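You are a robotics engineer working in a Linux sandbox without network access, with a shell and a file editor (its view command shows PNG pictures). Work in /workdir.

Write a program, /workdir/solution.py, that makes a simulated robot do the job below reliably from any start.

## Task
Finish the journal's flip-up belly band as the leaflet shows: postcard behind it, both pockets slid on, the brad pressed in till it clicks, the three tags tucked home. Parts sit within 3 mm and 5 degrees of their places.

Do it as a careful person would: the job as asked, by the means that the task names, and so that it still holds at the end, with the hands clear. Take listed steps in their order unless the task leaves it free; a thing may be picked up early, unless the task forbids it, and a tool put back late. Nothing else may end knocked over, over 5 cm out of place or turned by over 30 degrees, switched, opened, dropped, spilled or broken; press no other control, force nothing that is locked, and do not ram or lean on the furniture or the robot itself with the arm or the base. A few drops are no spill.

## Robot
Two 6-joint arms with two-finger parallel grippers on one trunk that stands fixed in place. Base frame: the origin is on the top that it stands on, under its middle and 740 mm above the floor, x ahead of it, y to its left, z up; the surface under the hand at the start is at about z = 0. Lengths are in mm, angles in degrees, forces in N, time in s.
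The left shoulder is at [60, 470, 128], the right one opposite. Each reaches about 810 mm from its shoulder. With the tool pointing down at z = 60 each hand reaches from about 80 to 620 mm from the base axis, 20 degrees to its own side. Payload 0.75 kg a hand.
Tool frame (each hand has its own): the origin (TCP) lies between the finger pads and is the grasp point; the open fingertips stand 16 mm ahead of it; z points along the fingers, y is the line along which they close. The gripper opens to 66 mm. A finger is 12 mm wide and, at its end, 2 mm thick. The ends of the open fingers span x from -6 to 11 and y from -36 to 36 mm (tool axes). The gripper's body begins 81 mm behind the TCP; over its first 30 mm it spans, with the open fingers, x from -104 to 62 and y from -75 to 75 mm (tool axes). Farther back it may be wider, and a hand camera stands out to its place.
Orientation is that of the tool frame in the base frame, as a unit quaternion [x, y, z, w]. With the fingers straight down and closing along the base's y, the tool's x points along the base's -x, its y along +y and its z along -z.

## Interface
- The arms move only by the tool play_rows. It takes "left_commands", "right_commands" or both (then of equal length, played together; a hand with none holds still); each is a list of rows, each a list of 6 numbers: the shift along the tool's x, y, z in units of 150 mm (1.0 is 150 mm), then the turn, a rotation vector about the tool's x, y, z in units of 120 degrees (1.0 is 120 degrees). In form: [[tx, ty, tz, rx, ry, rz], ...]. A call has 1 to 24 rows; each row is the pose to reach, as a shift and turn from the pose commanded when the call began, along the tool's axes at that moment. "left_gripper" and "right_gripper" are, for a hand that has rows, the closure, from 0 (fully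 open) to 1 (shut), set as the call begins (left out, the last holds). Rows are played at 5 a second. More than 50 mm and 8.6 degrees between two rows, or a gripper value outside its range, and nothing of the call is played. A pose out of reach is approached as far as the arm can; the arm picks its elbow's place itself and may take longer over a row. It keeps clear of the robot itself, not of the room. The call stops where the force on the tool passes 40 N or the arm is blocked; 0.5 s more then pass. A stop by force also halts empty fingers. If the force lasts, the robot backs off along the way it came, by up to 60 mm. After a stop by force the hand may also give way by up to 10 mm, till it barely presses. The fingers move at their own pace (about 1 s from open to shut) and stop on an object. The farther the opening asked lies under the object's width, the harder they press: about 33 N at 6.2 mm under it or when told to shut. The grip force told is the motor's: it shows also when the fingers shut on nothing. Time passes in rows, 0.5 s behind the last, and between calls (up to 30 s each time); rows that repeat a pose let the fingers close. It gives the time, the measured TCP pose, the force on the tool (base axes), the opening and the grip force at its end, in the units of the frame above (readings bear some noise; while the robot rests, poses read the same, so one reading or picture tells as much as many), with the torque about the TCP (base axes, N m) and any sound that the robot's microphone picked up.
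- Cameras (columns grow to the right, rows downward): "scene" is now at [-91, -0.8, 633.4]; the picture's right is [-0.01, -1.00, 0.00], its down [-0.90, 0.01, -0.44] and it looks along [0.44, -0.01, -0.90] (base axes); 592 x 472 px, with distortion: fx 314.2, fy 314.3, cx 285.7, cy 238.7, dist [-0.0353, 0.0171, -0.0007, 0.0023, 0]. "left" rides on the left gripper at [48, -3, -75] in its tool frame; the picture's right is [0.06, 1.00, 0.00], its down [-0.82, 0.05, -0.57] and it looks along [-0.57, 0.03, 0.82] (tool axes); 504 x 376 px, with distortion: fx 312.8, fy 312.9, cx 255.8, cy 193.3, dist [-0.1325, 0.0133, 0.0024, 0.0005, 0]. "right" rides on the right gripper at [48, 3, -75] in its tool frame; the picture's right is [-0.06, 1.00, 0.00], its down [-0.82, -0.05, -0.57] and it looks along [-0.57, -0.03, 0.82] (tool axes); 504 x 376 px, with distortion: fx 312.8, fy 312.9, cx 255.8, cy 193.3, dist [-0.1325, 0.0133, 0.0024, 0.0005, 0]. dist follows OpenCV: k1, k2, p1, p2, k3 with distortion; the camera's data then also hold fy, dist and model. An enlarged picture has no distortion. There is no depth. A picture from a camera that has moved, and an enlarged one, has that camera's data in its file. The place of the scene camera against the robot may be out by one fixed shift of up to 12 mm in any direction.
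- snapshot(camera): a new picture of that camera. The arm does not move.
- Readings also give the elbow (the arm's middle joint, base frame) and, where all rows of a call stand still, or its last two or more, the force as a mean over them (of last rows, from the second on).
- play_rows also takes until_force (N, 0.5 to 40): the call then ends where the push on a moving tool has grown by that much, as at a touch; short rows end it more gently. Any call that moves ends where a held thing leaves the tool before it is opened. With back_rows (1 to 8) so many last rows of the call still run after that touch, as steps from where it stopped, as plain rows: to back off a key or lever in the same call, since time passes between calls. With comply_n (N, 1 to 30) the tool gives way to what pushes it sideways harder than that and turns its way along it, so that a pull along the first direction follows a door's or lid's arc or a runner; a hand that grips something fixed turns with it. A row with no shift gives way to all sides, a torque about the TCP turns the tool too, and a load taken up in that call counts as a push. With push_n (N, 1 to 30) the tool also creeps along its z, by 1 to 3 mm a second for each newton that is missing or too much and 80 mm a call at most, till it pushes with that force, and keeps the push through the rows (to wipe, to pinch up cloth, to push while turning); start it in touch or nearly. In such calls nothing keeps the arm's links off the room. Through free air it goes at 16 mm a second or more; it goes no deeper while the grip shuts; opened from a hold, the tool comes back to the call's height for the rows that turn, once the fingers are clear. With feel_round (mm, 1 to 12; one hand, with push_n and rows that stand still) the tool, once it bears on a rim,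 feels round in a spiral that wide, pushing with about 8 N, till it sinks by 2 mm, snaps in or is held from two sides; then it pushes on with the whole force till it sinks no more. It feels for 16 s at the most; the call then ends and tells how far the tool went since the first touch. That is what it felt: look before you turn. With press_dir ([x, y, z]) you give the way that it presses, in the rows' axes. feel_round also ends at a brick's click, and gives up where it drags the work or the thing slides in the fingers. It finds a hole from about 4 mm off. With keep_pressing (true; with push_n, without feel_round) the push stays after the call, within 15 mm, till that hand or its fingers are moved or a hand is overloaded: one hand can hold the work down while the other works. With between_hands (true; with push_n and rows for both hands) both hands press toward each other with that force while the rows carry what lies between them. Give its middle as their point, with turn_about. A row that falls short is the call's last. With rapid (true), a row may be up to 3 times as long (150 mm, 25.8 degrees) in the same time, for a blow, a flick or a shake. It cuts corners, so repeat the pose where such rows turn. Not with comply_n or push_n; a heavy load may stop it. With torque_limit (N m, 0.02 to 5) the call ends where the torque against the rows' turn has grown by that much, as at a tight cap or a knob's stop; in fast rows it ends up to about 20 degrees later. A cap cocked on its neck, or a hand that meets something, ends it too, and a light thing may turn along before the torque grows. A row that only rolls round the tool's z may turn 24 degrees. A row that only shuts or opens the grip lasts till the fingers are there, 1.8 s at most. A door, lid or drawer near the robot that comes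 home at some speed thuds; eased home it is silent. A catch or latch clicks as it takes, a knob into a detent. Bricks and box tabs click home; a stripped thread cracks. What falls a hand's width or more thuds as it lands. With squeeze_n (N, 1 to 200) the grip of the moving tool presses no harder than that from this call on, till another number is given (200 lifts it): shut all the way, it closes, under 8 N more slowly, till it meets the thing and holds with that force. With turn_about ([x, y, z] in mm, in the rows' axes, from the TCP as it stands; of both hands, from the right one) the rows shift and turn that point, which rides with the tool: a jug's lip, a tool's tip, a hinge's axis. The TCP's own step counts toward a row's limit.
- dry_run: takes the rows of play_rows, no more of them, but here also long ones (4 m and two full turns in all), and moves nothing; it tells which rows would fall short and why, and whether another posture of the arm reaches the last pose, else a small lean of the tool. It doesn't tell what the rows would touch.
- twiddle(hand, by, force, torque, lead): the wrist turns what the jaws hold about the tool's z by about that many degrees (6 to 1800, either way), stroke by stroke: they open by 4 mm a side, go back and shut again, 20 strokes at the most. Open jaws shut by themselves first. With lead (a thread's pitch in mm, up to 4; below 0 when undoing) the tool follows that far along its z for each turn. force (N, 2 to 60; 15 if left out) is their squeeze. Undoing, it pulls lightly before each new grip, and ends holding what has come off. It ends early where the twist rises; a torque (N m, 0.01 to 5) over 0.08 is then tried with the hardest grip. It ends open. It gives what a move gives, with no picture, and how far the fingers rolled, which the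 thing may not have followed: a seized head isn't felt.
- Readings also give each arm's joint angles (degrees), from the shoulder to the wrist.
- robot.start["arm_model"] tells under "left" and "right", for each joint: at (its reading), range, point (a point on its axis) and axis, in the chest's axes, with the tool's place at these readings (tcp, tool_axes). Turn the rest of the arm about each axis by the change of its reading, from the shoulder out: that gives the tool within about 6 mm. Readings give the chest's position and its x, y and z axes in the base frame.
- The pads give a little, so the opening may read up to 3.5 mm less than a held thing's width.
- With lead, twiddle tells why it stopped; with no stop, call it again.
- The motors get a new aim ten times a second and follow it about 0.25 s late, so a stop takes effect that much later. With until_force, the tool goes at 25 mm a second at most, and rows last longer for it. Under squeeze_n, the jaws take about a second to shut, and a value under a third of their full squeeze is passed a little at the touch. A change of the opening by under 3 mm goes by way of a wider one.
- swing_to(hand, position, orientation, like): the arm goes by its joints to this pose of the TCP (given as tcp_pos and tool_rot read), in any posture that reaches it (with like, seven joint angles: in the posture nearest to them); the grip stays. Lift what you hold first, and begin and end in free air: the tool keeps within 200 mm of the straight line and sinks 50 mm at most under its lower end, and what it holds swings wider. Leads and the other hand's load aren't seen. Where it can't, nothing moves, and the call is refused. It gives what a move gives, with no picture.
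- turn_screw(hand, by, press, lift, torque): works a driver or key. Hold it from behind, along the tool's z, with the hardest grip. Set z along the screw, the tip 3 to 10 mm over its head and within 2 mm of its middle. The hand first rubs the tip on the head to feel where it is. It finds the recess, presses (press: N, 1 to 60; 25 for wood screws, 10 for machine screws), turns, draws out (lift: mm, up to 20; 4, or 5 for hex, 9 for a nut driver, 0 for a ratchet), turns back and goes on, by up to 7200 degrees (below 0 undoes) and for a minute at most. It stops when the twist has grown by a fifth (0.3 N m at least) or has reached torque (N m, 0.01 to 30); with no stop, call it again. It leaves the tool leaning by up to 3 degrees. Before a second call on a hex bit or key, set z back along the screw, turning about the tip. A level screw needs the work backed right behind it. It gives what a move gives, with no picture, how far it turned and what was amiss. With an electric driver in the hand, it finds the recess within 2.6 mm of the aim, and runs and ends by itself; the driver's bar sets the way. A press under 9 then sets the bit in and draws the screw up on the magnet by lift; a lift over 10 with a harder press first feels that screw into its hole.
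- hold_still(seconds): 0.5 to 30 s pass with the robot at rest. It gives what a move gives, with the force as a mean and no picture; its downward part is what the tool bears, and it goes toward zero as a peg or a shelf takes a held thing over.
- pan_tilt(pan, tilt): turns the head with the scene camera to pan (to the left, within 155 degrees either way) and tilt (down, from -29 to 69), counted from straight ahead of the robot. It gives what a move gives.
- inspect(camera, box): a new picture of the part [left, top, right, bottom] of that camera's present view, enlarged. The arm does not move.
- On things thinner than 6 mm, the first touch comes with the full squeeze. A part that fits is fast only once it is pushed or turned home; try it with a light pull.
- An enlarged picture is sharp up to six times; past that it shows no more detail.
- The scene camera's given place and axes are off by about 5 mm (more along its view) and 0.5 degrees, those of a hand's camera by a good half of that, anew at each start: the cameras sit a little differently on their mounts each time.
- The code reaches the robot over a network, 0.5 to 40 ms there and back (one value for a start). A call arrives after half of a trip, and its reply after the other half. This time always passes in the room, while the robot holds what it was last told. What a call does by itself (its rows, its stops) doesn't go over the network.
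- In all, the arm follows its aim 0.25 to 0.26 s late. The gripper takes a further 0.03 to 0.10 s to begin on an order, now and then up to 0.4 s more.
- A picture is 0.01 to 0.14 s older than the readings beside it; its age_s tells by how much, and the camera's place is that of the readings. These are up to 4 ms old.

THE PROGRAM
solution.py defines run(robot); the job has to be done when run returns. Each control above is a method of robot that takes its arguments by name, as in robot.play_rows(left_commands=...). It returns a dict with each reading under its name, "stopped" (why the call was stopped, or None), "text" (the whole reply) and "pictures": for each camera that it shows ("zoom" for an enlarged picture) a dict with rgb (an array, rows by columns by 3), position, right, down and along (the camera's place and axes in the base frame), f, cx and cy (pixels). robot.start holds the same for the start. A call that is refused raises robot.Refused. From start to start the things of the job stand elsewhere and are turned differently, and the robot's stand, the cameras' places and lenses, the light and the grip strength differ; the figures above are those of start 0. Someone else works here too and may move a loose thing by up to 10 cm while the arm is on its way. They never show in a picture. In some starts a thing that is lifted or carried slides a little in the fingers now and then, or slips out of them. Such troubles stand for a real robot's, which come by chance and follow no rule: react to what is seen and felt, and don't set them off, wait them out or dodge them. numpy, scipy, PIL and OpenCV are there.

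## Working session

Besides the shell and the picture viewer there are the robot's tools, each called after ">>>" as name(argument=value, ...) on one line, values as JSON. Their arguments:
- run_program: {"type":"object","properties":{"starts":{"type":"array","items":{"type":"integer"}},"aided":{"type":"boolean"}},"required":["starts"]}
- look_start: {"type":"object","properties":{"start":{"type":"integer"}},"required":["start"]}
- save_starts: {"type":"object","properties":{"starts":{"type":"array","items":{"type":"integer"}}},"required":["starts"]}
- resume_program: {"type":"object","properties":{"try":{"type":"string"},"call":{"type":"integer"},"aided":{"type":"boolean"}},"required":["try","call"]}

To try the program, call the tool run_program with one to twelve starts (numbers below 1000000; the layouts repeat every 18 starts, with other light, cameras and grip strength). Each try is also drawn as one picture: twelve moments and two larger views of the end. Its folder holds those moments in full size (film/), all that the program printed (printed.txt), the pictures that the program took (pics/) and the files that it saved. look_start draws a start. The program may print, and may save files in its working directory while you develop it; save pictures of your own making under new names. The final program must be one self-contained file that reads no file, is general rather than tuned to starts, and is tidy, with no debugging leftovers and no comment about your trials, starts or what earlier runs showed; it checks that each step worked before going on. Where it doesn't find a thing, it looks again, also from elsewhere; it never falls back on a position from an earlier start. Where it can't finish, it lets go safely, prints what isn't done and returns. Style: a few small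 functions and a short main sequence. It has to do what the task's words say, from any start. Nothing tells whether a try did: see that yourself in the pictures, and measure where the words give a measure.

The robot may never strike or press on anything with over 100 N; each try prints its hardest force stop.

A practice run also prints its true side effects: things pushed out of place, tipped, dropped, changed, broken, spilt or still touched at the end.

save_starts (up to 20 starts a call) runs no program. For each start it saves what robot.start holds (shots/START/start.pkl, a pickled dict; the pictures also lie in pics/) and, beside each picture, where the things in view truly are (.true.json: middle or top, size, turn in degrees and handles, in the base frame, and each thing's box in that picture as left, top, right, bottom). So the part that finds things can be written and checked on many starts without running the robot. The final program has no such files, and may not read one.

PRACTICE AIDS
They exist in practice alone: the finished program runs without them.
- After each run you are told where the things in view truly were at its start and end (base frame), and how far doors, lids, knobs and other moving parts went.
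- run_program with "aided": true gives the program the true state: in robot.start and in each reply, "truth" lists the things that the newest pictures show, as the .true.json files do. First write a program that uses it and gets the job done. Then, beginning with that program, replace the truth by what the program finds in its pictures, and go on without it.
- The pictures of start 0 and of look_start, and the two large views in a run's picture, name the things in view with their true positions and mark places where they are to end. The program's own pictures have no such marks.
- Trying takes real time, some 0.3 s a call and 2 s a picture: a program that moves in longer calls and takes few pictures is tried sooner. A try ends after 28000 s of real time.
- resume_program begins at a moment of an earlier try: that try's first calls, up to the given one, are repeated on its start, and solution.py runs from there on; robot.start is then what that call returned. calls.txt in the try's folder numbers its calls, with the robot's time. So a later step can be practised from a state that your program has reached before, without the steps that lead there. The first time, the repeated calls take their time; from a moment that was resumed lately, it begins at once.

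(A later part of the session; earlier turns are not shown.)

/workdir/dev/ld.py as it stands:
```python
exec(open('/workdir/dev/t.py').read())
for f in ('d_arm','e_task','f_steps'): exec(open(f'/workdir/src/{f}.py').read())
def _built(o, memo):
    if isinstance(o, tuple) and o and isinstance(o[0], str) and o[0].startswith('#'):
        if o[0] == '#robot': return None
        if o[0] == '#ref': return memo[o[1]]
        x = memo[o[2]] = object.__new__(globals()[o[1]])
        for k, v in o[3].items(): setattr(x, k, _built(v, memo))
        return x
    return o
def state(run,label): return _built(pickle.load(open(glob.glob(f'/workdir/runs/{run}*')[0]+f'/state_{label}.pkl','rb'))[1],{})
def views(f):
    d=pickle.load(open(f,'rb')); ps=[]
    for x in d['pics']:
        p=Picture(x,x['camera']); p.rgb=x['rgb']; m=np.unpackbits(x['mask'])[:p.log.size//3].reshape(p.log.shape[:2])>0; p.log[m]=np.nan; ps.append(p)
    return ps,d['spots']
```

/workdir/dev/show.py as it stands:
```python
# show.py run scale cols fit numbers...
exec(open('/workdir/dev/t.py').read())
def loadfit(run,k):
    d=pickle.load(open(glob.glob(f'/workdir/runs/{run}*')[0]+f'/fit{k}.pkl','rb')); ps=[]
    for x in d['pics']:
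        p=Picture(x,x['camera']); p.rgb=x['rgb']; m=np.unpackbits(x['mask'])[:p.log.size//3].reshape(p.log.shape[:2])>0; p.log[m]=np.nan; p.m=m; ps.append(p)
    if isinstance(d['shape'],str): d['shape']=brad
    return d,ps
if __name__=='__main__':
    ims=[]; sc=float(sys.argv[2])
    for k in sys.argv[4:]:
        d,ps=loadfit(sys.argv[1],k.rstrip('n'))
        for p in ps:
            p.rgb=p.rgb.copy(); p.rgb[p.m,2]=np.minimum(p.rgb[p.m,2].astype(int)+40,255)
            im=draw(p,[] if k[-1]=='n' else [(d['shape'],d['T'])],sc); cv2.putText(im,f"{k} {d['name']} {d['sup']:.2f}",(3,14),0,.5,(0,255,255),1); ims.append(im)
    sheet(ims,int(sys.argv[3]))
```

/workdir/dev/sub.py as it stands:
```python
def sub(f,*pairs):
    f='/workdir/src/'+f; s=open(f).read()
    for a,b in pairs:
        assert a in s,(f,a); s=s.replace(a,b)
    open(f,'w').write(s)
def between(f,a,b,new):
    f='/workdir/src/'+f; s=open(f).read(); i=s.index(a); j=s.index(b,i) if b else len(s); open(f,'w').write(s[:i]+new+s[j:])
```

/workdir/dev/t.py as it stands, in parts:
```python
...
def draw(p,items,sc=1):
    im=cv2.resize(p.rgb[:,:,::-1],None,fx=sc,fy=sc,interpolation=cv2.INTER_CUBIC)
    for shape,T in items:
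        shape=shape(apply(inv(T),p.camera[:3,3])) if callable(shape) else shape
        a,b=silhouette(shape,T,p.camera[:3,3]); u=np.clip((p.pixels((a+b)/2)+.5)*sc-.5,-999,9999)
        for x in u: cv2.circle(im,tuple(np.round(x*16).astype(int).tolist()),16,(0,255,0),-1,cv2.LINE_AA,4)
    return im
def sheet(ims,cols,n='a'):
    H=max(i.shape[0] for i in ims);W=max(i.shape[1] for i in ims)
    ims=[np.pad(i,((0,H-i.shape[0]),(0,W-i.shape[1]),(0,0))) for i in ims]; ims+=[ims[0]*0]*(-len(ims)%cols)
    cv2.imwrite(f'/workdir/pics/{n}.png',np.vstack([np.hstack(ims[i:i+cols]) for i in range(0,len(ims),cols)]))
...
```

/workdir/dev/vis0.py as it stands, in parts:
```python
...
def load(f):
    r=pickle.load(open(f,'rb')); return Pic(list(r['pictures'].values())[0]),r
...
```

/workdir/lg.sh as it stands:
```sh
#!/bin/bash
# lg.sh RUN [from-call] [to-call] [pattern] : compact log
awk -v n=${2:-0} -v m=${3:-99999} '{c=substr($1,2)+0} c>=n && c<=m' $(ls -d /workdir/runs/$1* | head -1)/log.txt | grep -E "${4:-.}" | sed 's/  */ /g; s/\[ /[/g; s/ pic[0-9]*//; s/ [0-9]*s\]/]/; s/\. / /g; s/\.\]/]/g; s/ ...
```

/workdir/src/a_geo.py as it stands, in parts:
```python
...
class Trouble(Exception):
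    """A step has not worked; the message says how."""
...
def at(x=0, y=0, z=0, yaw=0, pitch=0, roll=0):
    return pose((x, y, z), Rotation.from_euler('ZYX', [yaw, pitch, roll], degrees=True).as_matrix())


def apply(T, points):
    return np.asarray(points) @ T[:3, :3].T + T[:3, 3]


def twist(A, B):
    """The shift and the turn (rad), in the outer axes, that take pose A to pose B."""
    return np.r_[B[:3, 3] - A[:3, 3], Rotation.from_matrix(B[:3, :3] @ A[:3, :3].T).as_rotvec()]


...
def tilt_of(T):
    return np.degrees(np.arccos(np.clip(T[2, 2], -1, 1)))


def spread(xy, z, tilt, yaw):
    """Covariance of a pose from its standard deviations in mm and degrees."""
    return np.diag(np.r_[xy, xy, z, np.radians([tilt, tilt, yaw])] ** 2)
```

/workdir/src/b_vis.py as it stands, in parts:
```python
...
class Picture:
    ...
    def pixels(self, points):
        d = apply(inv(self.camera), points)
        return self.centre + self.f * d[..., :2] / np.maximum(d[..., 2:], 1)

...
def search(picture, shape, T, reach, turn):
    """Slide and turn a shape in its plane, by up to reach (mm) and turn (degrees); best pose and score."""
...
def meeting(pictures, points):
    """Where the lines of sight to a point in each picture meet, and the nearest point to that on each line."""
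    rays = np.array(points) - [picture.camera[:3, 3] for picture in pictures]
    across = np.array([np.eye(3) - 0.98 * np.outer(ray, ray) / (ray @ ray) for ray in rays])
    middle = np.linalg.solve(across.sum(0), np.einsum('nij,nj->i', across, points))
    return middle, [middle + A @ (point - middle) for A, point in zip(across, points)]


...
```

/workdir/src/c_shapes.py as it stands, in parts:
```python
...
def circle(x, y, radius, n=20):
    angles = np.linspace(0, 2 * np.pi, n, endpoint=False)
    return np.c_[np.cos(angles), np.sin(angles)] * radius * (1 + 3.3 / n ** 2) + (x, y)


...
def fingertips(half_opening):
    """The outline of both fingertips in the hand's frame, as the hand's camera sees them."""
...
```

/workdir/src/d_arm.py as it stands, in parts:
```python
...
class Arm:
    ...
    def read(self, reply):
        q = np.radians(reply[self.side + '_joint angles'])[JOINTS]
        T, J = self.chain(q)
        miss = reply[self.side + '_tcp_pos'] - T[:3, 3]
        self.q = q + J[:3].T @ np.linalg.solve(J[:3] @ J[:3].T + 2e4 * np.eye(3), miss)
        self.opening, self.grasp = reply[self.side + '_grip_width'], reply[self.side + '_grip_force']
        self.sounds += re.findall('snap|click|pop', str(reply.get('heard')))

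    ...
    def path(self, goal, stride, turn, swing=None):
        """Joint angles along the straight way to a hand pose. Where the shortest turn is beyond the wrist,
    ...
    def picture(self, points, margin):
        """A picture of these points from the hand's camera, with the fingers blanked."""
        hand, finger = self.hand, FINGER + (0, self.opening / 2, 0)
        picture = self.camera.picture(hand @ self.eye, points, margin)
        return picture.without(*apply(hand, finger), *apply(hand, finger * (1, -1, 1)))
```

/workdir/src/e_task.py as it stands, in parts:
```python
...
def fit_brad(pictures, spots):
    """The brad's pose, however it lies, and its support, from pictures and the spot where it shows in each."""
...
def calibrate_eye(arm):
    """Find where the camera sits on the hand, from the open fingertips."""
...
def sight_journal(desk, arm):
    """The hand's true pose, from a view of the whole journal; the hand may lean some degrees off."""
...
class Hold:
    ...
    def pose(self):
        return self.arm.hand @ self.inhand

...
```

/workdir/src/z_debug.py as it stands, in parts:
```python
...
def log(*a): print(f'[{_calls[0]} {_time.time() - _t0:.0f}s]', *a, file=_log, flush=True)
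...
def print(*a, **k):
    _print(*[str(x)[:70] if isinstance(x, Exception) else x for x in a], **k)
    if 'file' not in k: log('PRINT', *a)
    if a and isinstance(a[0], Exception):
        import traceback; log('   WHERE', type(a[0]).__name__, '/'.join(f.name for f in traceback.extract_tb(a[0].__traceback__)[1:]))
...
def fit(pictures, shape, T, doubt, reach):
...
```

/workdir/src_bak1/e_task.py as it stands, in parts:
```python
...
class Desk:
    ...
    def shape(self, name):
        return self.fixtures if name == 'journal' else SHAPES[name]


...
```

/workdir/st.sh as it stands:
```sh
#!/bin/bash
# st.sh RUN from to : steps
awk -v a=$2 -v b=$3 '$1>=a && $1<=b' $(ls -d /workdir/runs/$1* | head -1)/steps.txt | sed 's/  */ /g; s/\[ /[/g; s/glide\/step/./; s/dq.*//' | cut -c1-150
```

View /workdir/pics/b.png

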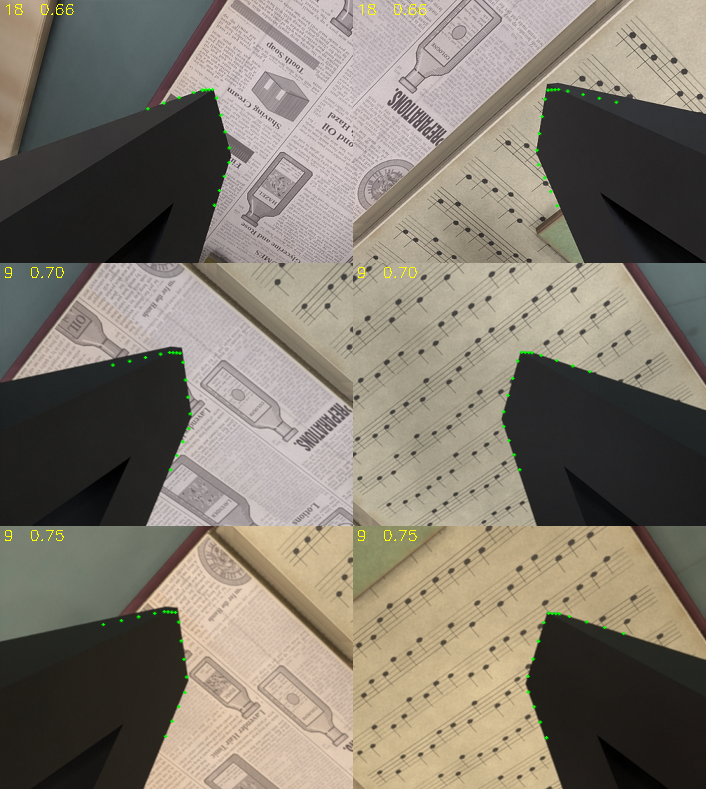

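```bash
cd /workdir; cat > dev/eye2.py <<'EOF'
import sys; sys.argv=['x']
__name__='x'
exec(open('/workdir/dev/show.py').read())
import re
out=[]
for f in sorted(glob.glob('/workdir/runs/0[5-9]*/log.txt')):
    run=f.split('/')[3]
    ks=[int(m[1]) for l in open(f) if (m:=re.search(r'fit(\d+) pic\d+ calibrate_eye',l))][::2]
    for k in ks:
        try: d,ps=loadfit(run,k)
        except Exception as e: continue
        hand,tips=d['T0'],d['shape']
        T=hand
        for reach in (6,1.5): T,s=fit(ps,tips,T,spread(3,3,0.01,0.01),reach)
        view=ps[0].camera[:3,2]; doubt=spread(3,3,0.01,0.01); doubt[3:,3:]+=np.radians(0.5)**2*np.outer(view,view)
        best=(None,0); res=[]
        for depth in (0,7,-7):
            U=pose(view*depth)@hand
            for reach in (6,1.5): U,u=fit(ps,tips,U,doubt,reach)
            res.append(u)
            best=max(best,(U,u),key=lambda x:x[1])
        e=(inv(T)@best[0])[:3,3]; roll=np.degrees(twist(hand,best[0])[3:]@view); out.append(np.r_[e,roll,s,best[1]])
        if best[1]<0.9 or norm(e)>0.7: print(run,k,f'{s:.2f}->{best[1]:.2f} roll {roll:.2f}',e.round(1),np.round(res,2))
out=np.array(out); print(len(out),out.mean(0),out.std(0),abs(out).max(0))
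EOF
python dev/eye2.py
```

```text
062_start222 17 0.48->1.00 roll -0.24 [ 3.1  2.3 -6.7] [0.77 1.   0.77]
062_start222 19 0.53->1.00 roll -0.24 [ 2.8  2.  -5.9] [0.78 1.   0.78]
202 [ 0.    0.02 -0.09 -0.01  0.95  1.  ] [0.3  0.21 0.62 0.2  0.1  0.01] [3.12 2.27 6.66 0.67 1.   1.  ]
```

```bash
cd /workdir/dev; cat > e62.py <<'EOF'
from sub import *
between('e_task.py', 'def calibrate_eye(', 'def sight_journal(', '''def calibrate_eye(arm):
    """Find where the camera sits on the hand, and how it is rolled, from the open fingertips."""
    tips, hand, best = fingertips(33), arm.hand, (None, 0.8)
    pictures = [arm.camera.picture(hand @ arm.eye, apply(hand, (0, y, 3)), 16) for y in (-33, 33)]
    view, doubt = (hand @ arm.eye)[:3, 2], spread(3, 3, 0.01, 0.01)
    doubt[3:, 3:] += np.radians(0.5) ** 2 * np.outer(view, view)
    for depth in (0, 6, -6, 12, -12):
        T, _ = fit(pictures, tips, pose(depth * view) @ hand, doubt, 6)
        best = max(best, fit(pictures, tips, T, doubt, 1.5), key=lambda found: found[1])
    if best[0] is None:
        raise Trouble(f'the {arm.side} camera does not show the fingertips')
    arm.eye = inv(best[0]) @ hand @ arm.eye


''')
EOF
python e62.py; cd ..; ./lg.sh 062_start225 300 640 'PRINT|WHERE|BRAD|PLAN|true brass|NOTE' | sed -n 1,50p; echo; ./lg.sh 062_start227 380 9999 'PRINT|WHERE|BRAD|PLAN|true brass|NOTE|true open' | sed -n 1,130p
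```

```text
[338] BRAD 2 sup 0.95 (array([135 , -263.7, 25.4]), 7, 177)
[338] PLAN right take [135 -263 26 46 -20 -6] put [152 44 33 37 -15 -0] tilt 0
[359] true brass brad [136.0, -260.0, 46.0] 69.0 6 [34.0, 57.0]
[363] PRINT DROP brad at 0.78
[363] WHERE Trouble finish/press_brad/_ca/carry/hop
[368] true brass brad [150.0, -24.0, 11.0] 71.0 0 [0.0, 21.0]
[385] BRAD 2 sup 1.03 (array([147.6, -27.8, 17 ]), 0, 134)
[385] PLAN right take [148 -27 18 90 -20 -0] put [152 44 33 37 -20 -0] tilt 0
[409] true brass brad [148.0, -25.0, 33.0] 71.0 0 [22.0, 44.0]
[412] PRINT DROP brad at 0.33
[412] WHERE Trouble finish/press_brad/_ca/carry/hop
[417] true brass brad [117.0, 34.0, 8.0] 85.0 92 [-4.0, 20.0]
[432] BRAD 2 sup 0.41 (array([107.2, 144.5, -66.8]), 4, -139)
[446] BRAD 2 sup 0.33 (array([279.9, 77.3, 21.7]), 90, -8)
[459] BRAD 2 sup 0.35 (array([341.6, 24.1, 26.8]), 31, -11)
[472] BRAD 2 sup 0.31 (array([320.1, 73.2, 1.1]), 11, -140)
[485] BRAD 2 sup 0.38 (array([261.6, 79.7, 4 ]), 86, 85)
[487] PRINT the brad is not to be seen
[487] WHERE Trouble finish/press_brad/pick_up_brad/find_brad
[503] BRAD 2 sup 0.39 (array([113.6, 113 , -39.6]), 8, -42)
[517] BRAD 2 sup 0.36 (array([329.4, 14 , 32.3]), 18, 163)
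[530] BRAD 2 sup 0.31 (array([279.9, 77.7, 22 ]), 90, -8)
[543] BRAD 2 sup 0.35 (array([266.5, 52.8, 8.8]), 22, 124)
[545] PRINT the brad is not to be seen
[545] WHERE Trouble finish/press_brad/pick_up_brad/find_brad
[561] BRAD 2 sup 0.45 (array([112.7, 112.2, -38.9]), 13, -51)
[575] BRAD 2 sup 0.42 (array([327.7, 21.3, 30.6]), 18, -76)
[588] BRAD 2 sup 0.34 (array([281.2, 77.5, 25 ]), 93, 80)
[601] BRAD 2 sup 0.38 (array([228.9, 65.1, 26.9]), 89, 84)
[603] PRINT the brad is not to be seen
[603] WHERE Trouble finish/press_brad/pick_up_brad/find_brad
[619] BRAD 2 sup 0.42 (array([112.2, 111.4, -37 ]), 10, -33)
[633] BRAD 2 sup 0.38 (array([329.9, 14.3, 32.5]), 91, -94)

[479] BRAD 2 sup 0.93 (array([169.4, -269.6, 22.6]), 1, -166)
[479] PLAN right take [170 -269 23 45 -20 -1] put [157 -8 33 50 -19 0] tilt 0
[500] true brass brad [167.0, -271.0, 42.0] -92.0 1 [32.0, 53.0]
[503] PRINT DROP brad at 0.63
[503] WHERE Trouble finish/press_brad/_ca/carry/hop
[508] true brass brad [158.0, -114.0, 19.0] -88.0 0 [8.0, 29.0]
[524] BRAD 2 sup 1.05 (array([159.7, -110.5, 21.5]), 0, -104)
[524] PLAN right take [160 -110 22 45 -20 0] put [157 -8 33 50 -20 -0] tilt 0
[543] true brass brad [158.0, -114.0, 40.0] -88.0 2 [29.0, 51.0]
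[546] PRINT DROP brad at 0.34
[546] WHERE Trouble finish/press_brad/_ca/carry/hop
[551] true brass brad [150.0, -82.0, 7.0] -57.0 57 [-6.0, 19.0]
[566] BRAD 2 sup 0.69 (array([148.7, -79.4, 7.5]), 87, -177)
[566] PLAN right take [152 -79 5 93 0 3] put [179 -168 21 -137 0 0] tilt 90
[590] PRINT the fingers do not get down to the brad
[590] WHERE Trouble finish/press_brad/pick_up_brad/take
[594] true open journal [246.0, 58.0, 14.0] -85.0 0 [0.0, 28.0]
[594] true brass brad [151.0, -83.0, 7.0] -57.0 58 [-7.0, 20.0]
[609] BRAD 2 sup 0.77 (array([149.3, -80.3, 7.4]), 81, -169)
[609] PLAN right take [152 -80 5 98 -20 10] put [179 -168 21 -137 -20 0] tilt 90
[616] PRINT the brad is not where it was
[616] WHERE Trouble finish/press_brad/pick_up_brad/take/observe
[634] BRAD 2 sup 0.72 (array([149.9, -80.6, 7.4]), 136, 91)
[634] PLAN left take [150 -81 6 -89 -0 -0] put [182 -171 22 133 36 0] tilt 100
[641] PRINT the brad is not where it was
[641] WHERE Trouble finish/press_brad/pick_up_brad/look_at/observe
[660] BRAD 2 sup 0.73 (array([149.7, -80.5, 7.1]), 83, -169)
[660] PLAN right take [153 -80 5 -81 20 -7] put [179 -168 21 43 20 0] tilt 90
[667] PRINT the brad is not where it was
[667] WHERE Trouble finish/press_brad/pick_up_brad/look_at/observe
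[685] BRAD 2 sup 0.77 (array([149.9, -80.6, 7.3]), 80, -166)
[685] PLAN right take [153 -80 5 -76 0 -10] put [179 -168 21 43 0 0] tilt 90
[692] PRINT the brad is not where it was
[692] WHERE Trouble finish/press_brad/pick_up_brad/look_at/observe
[710] BRAD 2 sup 0.74 (array([149.8, -80.5, 7.3]), 80, -167)
[710] PLAN right take [153 -80 5 96 -34 12] put [185 -170 21 88 -35 0] tilt 90
[736] true brass brad [156.0, -83.0, 25.0] -56.0 54 [11.0, 39.0]
[736] PRINT the brad sits badly in the fingers
[736] WHERE Trouble finish/press_brad/pick_up_brad/lift/check
[743] true brass brad [137.0, -88.0, 11.0] -109.0 180 [0.0, 21.0]
[758] BRAD 2 sup 0.87 (array([138.2, -84.4, 5.4]), 3, -46)
[758] PLAN right take [138 -84 6 89 -20 2] put [158 -7 33 50 -18 0] tilt 0
[777] true brass brad [138.0, -87.0, 31.0] -109.0 179 [20.0, 42.0]
[780] PRINT DROP brad at 0.32
[780] WHERE Trouble finish/press_brad/_ca/carry/hop
[785] true brass brad [144.0, -63.0, 33.0] -123.0 180 [22.0, 43.0]
[800] BRAD 2 sup 0.34 (array([164.3, -15.4, 40 ]), 84, -4)
[812] BRAD 2 sup 0.88 (array([144.6, -59.5, 28.1]), 180, 11)
[812] PLAN right take [146 -58 27 45 -51 -0] put [183 -171 21 133 39 0] tilt 90
[839] true brass brad [146.0, -66.0, 55.0] -123.0 179 [44.0, 66.0]
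[843] true brass brad [179.0, -172.0, 36.0] 34.0 92 [26.0, 46.0]
[853] true brass brad [176.0, -169.0, 23.0] 32.0 92 [13.0, 32.0]
[867] BRAD 2 sup 0.91 (array([180.4, -167.8, 21.8]), 91, -48)
[867] PLAN right take [182 -169 20 -48 32 -0] put [158 -6 34 95 -59 -0] tilt 0
[890] true brass brad [174.0, -170.0, 46.0] 33.0 92 [36.0, 55.0]
[894] true brass brad [156.0, -14.0, 49.0] -94.0 1 [38.0, 59.0]
[898] true brass brad [158.0, -13.0, 43.0] -95.0 3 [32.0, 54.0]
[899] true brass brad [158.0, -13.0, 43.0] -95.0 2 [32.0, 54.0]
[912] true brass brad [158.0, -12.0, 38.0] -94.0 3 [27.0, 49.0]
[914] PRINT the journal is not where it was
[914] WHERE Trouble finish/press_brad/<genexpr>/feel_for_hole/_si/sight/observe
[920] true open journal [246.0, 57.0, 14.0] -85.0 0 [0.0, 28.0]
[920] true brass brad [174.0, -168.0, 34.0] 44.0 90 [24.0, 43.0]
[929] true brass brad [176.0, -169.0, 23.0] 32.0 92 [13.0, 32.0]
[945] BRAD 2 sup 0.94 (array([180.7, -168 , 21.8]), 91, -48)
[945] PLAN right take [182 -169 20 -48 32 0] put [158 -6 34 95 -59 -0] tilt 0
[970] true brass brad [178.0, -169.0, 47.0] 33.0 91 [37.0, 56.0]
[974] true brass brad [158.0, -13.0, 47.0] -93.0 3 [36.0, 58.0]
[982] true brass brad [159.0, -15.0, 44.0] -93.0 3 [33.0, 55.0]
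[996] true brass brad [160.0, -15.0, 39.0] -93.0 3 [28.0, 50.0]
[998] PRINT the journal is not where it was
[998] WHERE Trouble finish/press_brad/<genexpr>/feel_for_hole/_si/sight/observe
[1005] true brass brad [176.0, -166.0, 33.0] 54.0 88 [24.0, 43.0]
[1015] true brass brad [176.0, -170.0, 23.0] 33.0 92 [13.0, 32.0]
[1031] BRAD 2 sup 0.92 (array([180.5, -169.2, 21.9]), 91, -47)
[1031] PLAN right take [182 -170 20 -47 32 0] put [158 -6 34 95 -59 0] tilt 0
[1057] true brass brad [177.0, -169.0, 44.0] 22.0 91 [35.0, 53.0]
[1061] true brass brad [159.0, -12.0, 46.0] -91.0 1 [35.0, 57.0]
[1071] true brass brad [159.0, -13.0, 45.0] -91.0 4 [34.0, 56.0]
[1086] NOTE {'heard': 'snap'}
[1091] PRINT The belly band is finished.
[1091] PRINT END fern -0.4,-0.2,0,1; rose 0.6,-0.1,0,0; blue 0.8,0.6,0,0; brass 1.1,0.3,0,0; kraft -; striped -; dotted - calls 10
```

```bash
cd /workdir; ./st.sh 062_start225 417 432 | cut -c1-90; ls runs/062_start225/views*; cat > dev/vw.py <<'EOF'
exec(open('/workdir/dev/ld.py').read())
import sys
ims=[]
for a in sys.argv[1:]:
    run,k=a.split(':'); ps,spots=views(glob.glob(f'/workdir/runs/{run}*')[0]+f'/views{k}.pkl')
    T,s=fit_brad(ps,spots); print(a,np.round(spots,1).tolist(),T[:3,3].round(1),round(tilt_of(T)),round(s,2),[p.camera[:3,3].round().tolist() for p in ps])
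    for p,sp in zip(ps,spots):
        im=draw(p,[(brad,T)],0.8); x,y=p.pixels(sp)*0.8; cv2.circle(im,(int(x),int(y)),4,(0,0,255),1); ims.append(im)
sheet(ims,2)
EOF
python dev/vw.py 062_start225:432 057_start187:697 057_start187:755
```

```text
424 r hop/move at [129.8 -4.9 74.3 97.5 -35. -0.1] w 66.1 g 0 F [-1. -3.3 0.9]
425 r hop/move at [130.8 -4.2 55.2 97.8 -35.1 -0.6] w 66.1 g 0 F [0.5 0.4 1.8]
428 r hop/move at [132.1 -3.4 72.4 98.1 -35.2 -1.1] w 66.1 g 0 F [0.4 -1. -2.5]
429 r hop/move at [151.8 13.5 76.2 142.9 -35.1 -0.7] w 66.1 g 0 F [-2.4 -3.9 0.1]
430 r hop/move at [153.5 12. 56.7 143. -35.2 -0.5] w 66.1 g 0 F [1.4 1.5 2.2]
runs/062_start225/views1007.pkl
runs/062_start225/views338.pkl
runs/062_start225/views385.pkl
runs/062_start225/views432.pkl
runs/062_start225/views446.pkl
runs/062_start225/views459.pkl
runs/062_start225/views472.pkl
runs/062_start225/views485.pkl
runs/062_start225/views503.pkl
runs/062_start225/views517.pkl
runs/062_start225/views530.pkl
runs/062_start225/views543.pkl
runs/062_start225/views561.pkl
runs/062_start225/views575.pkl
runs/062_start225/views588.pkl
runs/062_start225/views601.pkl
runs/062_start225/views619.pkl
runs/062_start225/views633.pkl
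runs/062_start225/views646.pkl
runs/062_start225/views659.pkl
runs/062_start225/views677.pkl
runs/062_start225/views691.pkl
runs/062_start225/views704.pkl
runs/062_start225/views717.pkl
runs/062_start225/views735.pkl
runs/062_start225/views749.pkl
runs/062_start225/views762.pkl
runs/062_start225/views775.pkl
runs/062_start225/views793.pkl
runs/062_start225/views807.pkl
runs/062_start225/views820.pkl
runs/062_start225/views833.pkl
runs/062_start225/views851.pkl
runs/062_start225/views865.pkl
runs/062_start225/views878.pkl
runs/062_start225/views891.pkl
runs/062_start225/views909.pkl
runs/062_start225/views923.pkl
runs/062_start225/views936.pkl
runs/062_start225/views949.pkl
runs/062_start225/views967.pkl
runs/062_start225/views981.pkl
runs/062_start225/views994.pkl
062_start225:432 [[117.7, 21.6, 17.0], [158.2, 65.1, 17.0]] [107.2 144.5 -66.8] 4 0.41 [[137.0, -86.0, 106.0], [216.0, -41.0, 107.0]]
057_start187:697 [[119.5, -17.0, 17.0], [124.0, -11.0, 17.0]] [124.5  -4.1  11.4] 94 0.57 [[67.0, -127.0, 81.0], [137.0, -137.0, 81.0]]
057_start187:755 [[118.0, -17.0, 17.0], [124.0, -9.5, 17.0]] [124.1  -3.5  11. ] 91 0.92 [[65.0, -127.0, 79.0], [135.0, -126.0, 107.0]]
```

View /workdir/pics/a.png

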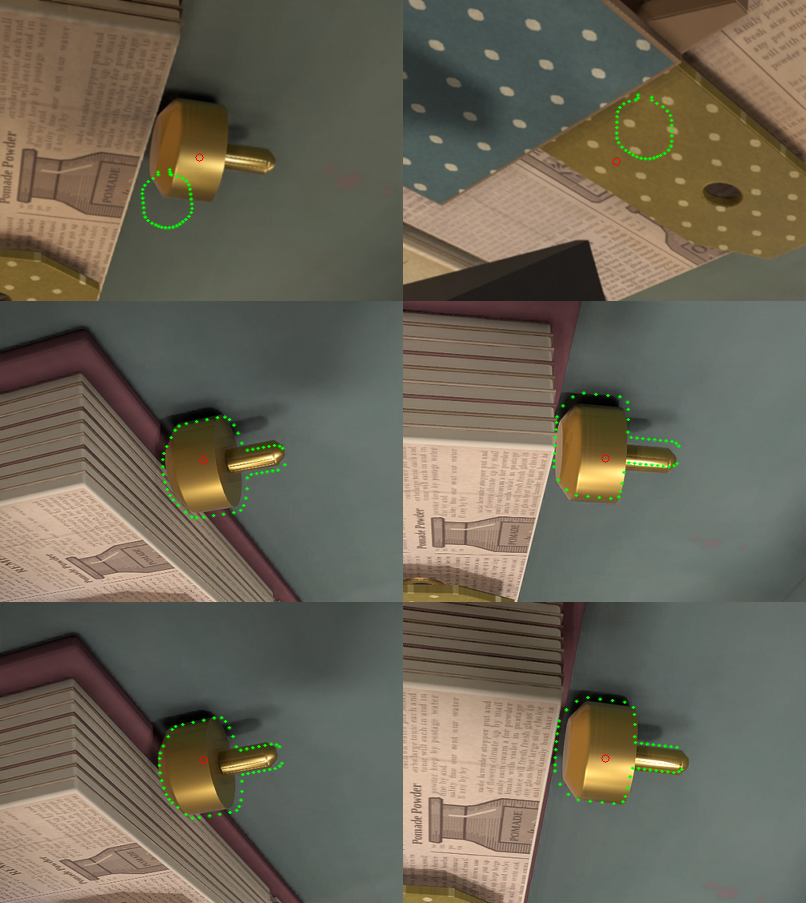

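```bash
cd /workdir; cat > dev/bset.py <<'EOF'
import glob,re,numpy as np,pickle,os
S=[]
for f in sorted(glob.glob('/workdir/runs/0[4-9]*/log.txt')):
    true=None; tilt=None; lines=open(f).read().split('\n'); run=f.split('/')[3]
    for i,l in enumerate(lines):
        if 'TRUTH0' in l:
            m=re.search(r"'brass brad': \(\[([^\]]*)\]",l)
            if m:
                true=np.array(eval(m[1])); lay=int(run.split('start')[1])%18
                tilt={7:140,16:180,3:6,9:6,10:6,14:6}.get(lay,0)
        m=re.search(r'true brass brad \[([^\]]*)\] (\S+) (\d+)',l)
        if m: true=np.array(eval(m[1])); tilt=int(m[3])
        m=re.search(r'\[(\d+) .*BRAD 2 sup ([\d.]+) \(array\(\[([^\]]*)\]\), (\d+)',l)
        if m and true is not None:
            v=f.replace('log.txt',f'views{m[1]}.pkl')
            if not os.path.exists(v): continue
            sp=pickle.load(open(v,'rb'))['spots']
            d=[np.linalg.norm((s-true)[:2]) for s in sp]
            S.append(dict(f=v,true=true,tilt=tilt,kind='T' if max(d)<30 else 'H' if min(d)<30 else 'F',sup=float(m[2]),p=np.array(eval(m[3])),t=int(m[4])))
pickle.dump(S,open('/workdir/dev/bset.pkl','wb'))
import collections; print(collections.Counter(s['kind'] for s in S)); print(collections.Counter(int(round(s['tilt']/10)*10) for s in S if s['kind']=='T'))
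for s in S:
    if s['kind']=='T' and (abs(s['tilt']-s['t'])>12 or s['sup']<0.7): print(s['f'][14:],s['true'],s['tilt'],'|',s['p'].round(),s['t'],s['sup'])
EOF
python dev/bset.py
```

```text
Counter({'T': 225, 'F': 105, 'H': 23})
Counter({90: 75, 0: 73, 180: 41, 10: 20, 60: 7, 20: 3, 140: 3, 160: 2, 130: 1})
047_start7/views566.pkl [132. -73.  11.] 180 | [130. -69.   7.] 2 0.92
049_start16/views601.pkl [133. -84.  11.] 180 | [138. -85.  16.] 123 0.35
049_start2/views804.pkl [152.  31.  30.] 0 | [146.  30.  34.] 95 0.65
050_start115/views457.pkl [115.  47.   8.] 92 | [121.  54.  -2.] 92 0.55
050_start115/views516.pkl [115.  47.   8.] 92 | [125.  28.  16.] 15 0.43
050_start115/views576.pkl [115.  47.   8.] 92 | [120.  56.  -4.] 98 0.47
050_start115/views635.pkl [115.  47.   8.] 92 | [121.  54.  -2.] 91 0.58
050_start115/views694.pkl [115.  47.   8.] 92 | [121.  53.  -2.] 93 0.51
050_start8/views637.pkl [196.   6.  30.] 0 | [203.   8.  30.] 2 0.57
053_start124/views444.pkl [157.  64.  33.] 180 | [161.  58.  28.] 2 0.68
057_start180/views523.pkl [ 189. -165.   18.] 23 | [ 189. -166.   20.] 10 0.71
057_start187/views697.pkl [118.  -9.   8.] 92 | [124.  -4.  11.] 94 0.57
057_start187/views861.pkl [117.  -7.   8.] 92 | [125.  -0.  10.] 90 0.59
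061_start205/views336.pkl [ 185. -236.   16.] 92 | [ 186. -239.   19.] 132 0.42
062_start226/views579.pkl [121. -60.   7.] 57 | [125. -60.  10.] 42 0.76
062_start227/views566.pkl [150. -82.   7.] 57 | [149. -79.   8.] 87 0.69
062_start227/views609.pkl [151. -83.   7.] 58 | [149. -80.   7.] 81 0.77
062_start227/views634.pkl [151. -83.   7.] 58 | [150. -81.   7.] 136 0.72
062_start227/views660.pkl [151. -83.   7.] 58 | [150. -80.   7.] 83 0.73
062_start227/views685.pkl [151. -83.   7.] 58 | [150. -81.   7.] 80 0.77
062_start227/views710.pkl [151. -83.   7.] 58 | [150. -80.   7.] 80 0.74
062_start227/views758.pkl [137. -88.  11.] 180 | [138. -84.   5.] 3 0.87
```

```bash
cd /workdir; python dev/vw.py 047_start7:566 053_start124:444 062_start227:758 062_start227:566 | cut -c1-200; python -c "
import cv2
im=cv2.imread('pics/a.png'); h=im.shape[0]//2
import numpy as np
cv2.imwrite('pics/a.png',cv2.resize(np.hstack([im[:h],im[h:]]),None,fx=.75,fy=.75,interpolation=cv2.INTER_AREA))"
```

```text
047_start7:566 [[112.0, -75.5, 17.0], [136.0, -72.5, 17.0]] [129.5 -68.9   7.4] 180 0.95 [[10.0, -108.0, 104.0], [224.0, -145.0, 109.0]]
053_start124:444 [[164.6, 66.0, 17.0], [152.6, 66.0, 17.0]] [160.6  57.7  28.3] 2 0.68 [[102.0, -79.0, 103.0], [247.0, -53.0, 102.0]]
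062_start227:758 [[128.8, -90.5, 17.0], [145.3, -90.5, 17.0]] [138.2 -84.4   5.4] 3 0.87 [[33.0, -150.0, 107.0], [225.0, -163.0, 106.0]]
062_start227:566 [[137.4, -87.4, 17.0], [158.4, -88.9, 17.0]] [148.7 -79.4   7.5] 87 0.69 [[46.0, -146.0, 105.0], [235.0, -163.0, 106.0]]
```

View /workdir/pics/a.png

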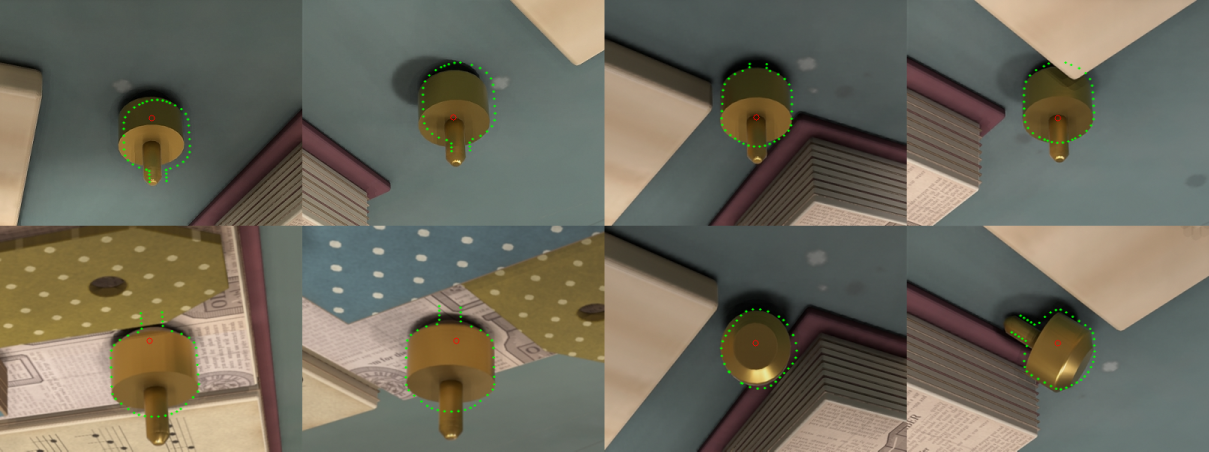

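```bash
cd /workdir; cat > dev/bfit.py <<'EOF'
import os; os.environ['OMP_NUM_THREADS']=os.environ['OPENBLAS_NUM_THREADS']='1'
exec(open('/workdir/dev/ld.py').read())
import sys,time,multiprocessing as mp
cv2.setNumThreads(1)
def hyps(pictures, spots, rounds=(6,4,2)):
    out=[]
    for tilt, yaw in [(0, 0), (180, 0)] + [(tilt, yaw) for tilt in (30, 57, 90, 135) for yaw in range(0, 360, 45)]:
        turned, points, res = at(yaw=yaw, pitch=tilt), spots, []
        for reach in rounds:
            points = [fit([picture], brad, pose(point, turned[:3, :3]), spread(4, 4, 8, 8), reach)[0][:3, 3]
                      for picture, point in zip(pictures, meeting(pictures, points)[1])]
            centred = [copy.copy(picture) for picture in pictures]
            for picture, point in zip(centred, points):
                picture.camera = pose(-point) @ picture.camera
            turned, support = fit(centred, brad, pose(R=turned[:3, :3]), spread(2, 2, 15, 15), 2)
            res.append((pose(meeting(pictures, points)[0]) @ turned, support))
        out.append((tilt,res))
    return out
def job(s):
    ps,spots=views(s['f']); return hyps(ps,spots)
if __name__=='__main__':
    S=pickle.load(open('/workdir/dev/bset.pkl','rb'))
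    hard=[s for s in S if s['kind']=='T' and (abs(s['tilt']-s['t'])>8 or s['sup']<0.8)]
    rest=[s for s in S if s['kind']=='T' and not any(s is h for h in hard)][::3]+[s for s in S if s['kind']=='F'][::3]
    S=hard+rest; print(len(hard),len(S)); t=time.time()
    with mp.Pool(2) as p: R=p.map(job,S,1)
    pickle.dump((S,R),open('/workdir/dev/bres.pkl','wb')); print(time.time()-t)
EOF
timeout 570 python dev/bfit.py
```

```text
29 130
```

```bash
cd /workdir; python dev/bfit.py > dev/bfit.out 2>&1; cat dev/bfit.out
```

```text
Still running in the background as job /tmp/bash_jobs.1000/fa6aaa8759e0 (pid 8718).
```

```bash
cat /workdir/dev/bfit.out; ls -la /workdir/dev/bres.pkl; cat /tmp/bash_jobs.1000/fa6aaa8759e0/rc; ps aux | grep bfit | head
```

```text
29 130
agent     8892  0.0  0.0   4320  2688 ?        S    07:38   0:00 grep bfitls: cannot access '/workdir/dev/bres.pkl': No such file or directory
cat: /tmp/bash_jobs.1000/fa6aaa8759e0/rc: No such file or directory
```

```bash
cd /workdir; ls; cat /tmp/bash_jobs.1000/fa6aaa8759e0/rc 2>/dev/null; ls -la dev/bres.pkl; ps aux | grep bfit | head -5; wc -c src/*.py
```

```text
__pycache__
build.sh
dev
lg.sh
multi.sh
pics
resume.sh
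runs
shots
solution.py
src
src_bak1
src_bak2
src_bak3
src_bak4
src_bak5
src_bak6
src_bak7
src_bak8
st.sh
start0
surv
agent     9063  0.0  0.0   4320  2684 ?        S    07:49   0:00 grep bfit
 1884 src/a_geo.py
11311 src/b_vis.py
 5040 src/c_shapes.py
 9621 src/d_arm.py
24750 src/e_task.py
16714 src/f_steps.py
  151 src/x1.py
  102 src/x2.py
  147 src/x3.py
  563 src/x4.py
 1129 src/x5.py
 9692 src/z_debug.py
81104 totalls: cannot access 'dev/bres.pkl': No such file or directory
```

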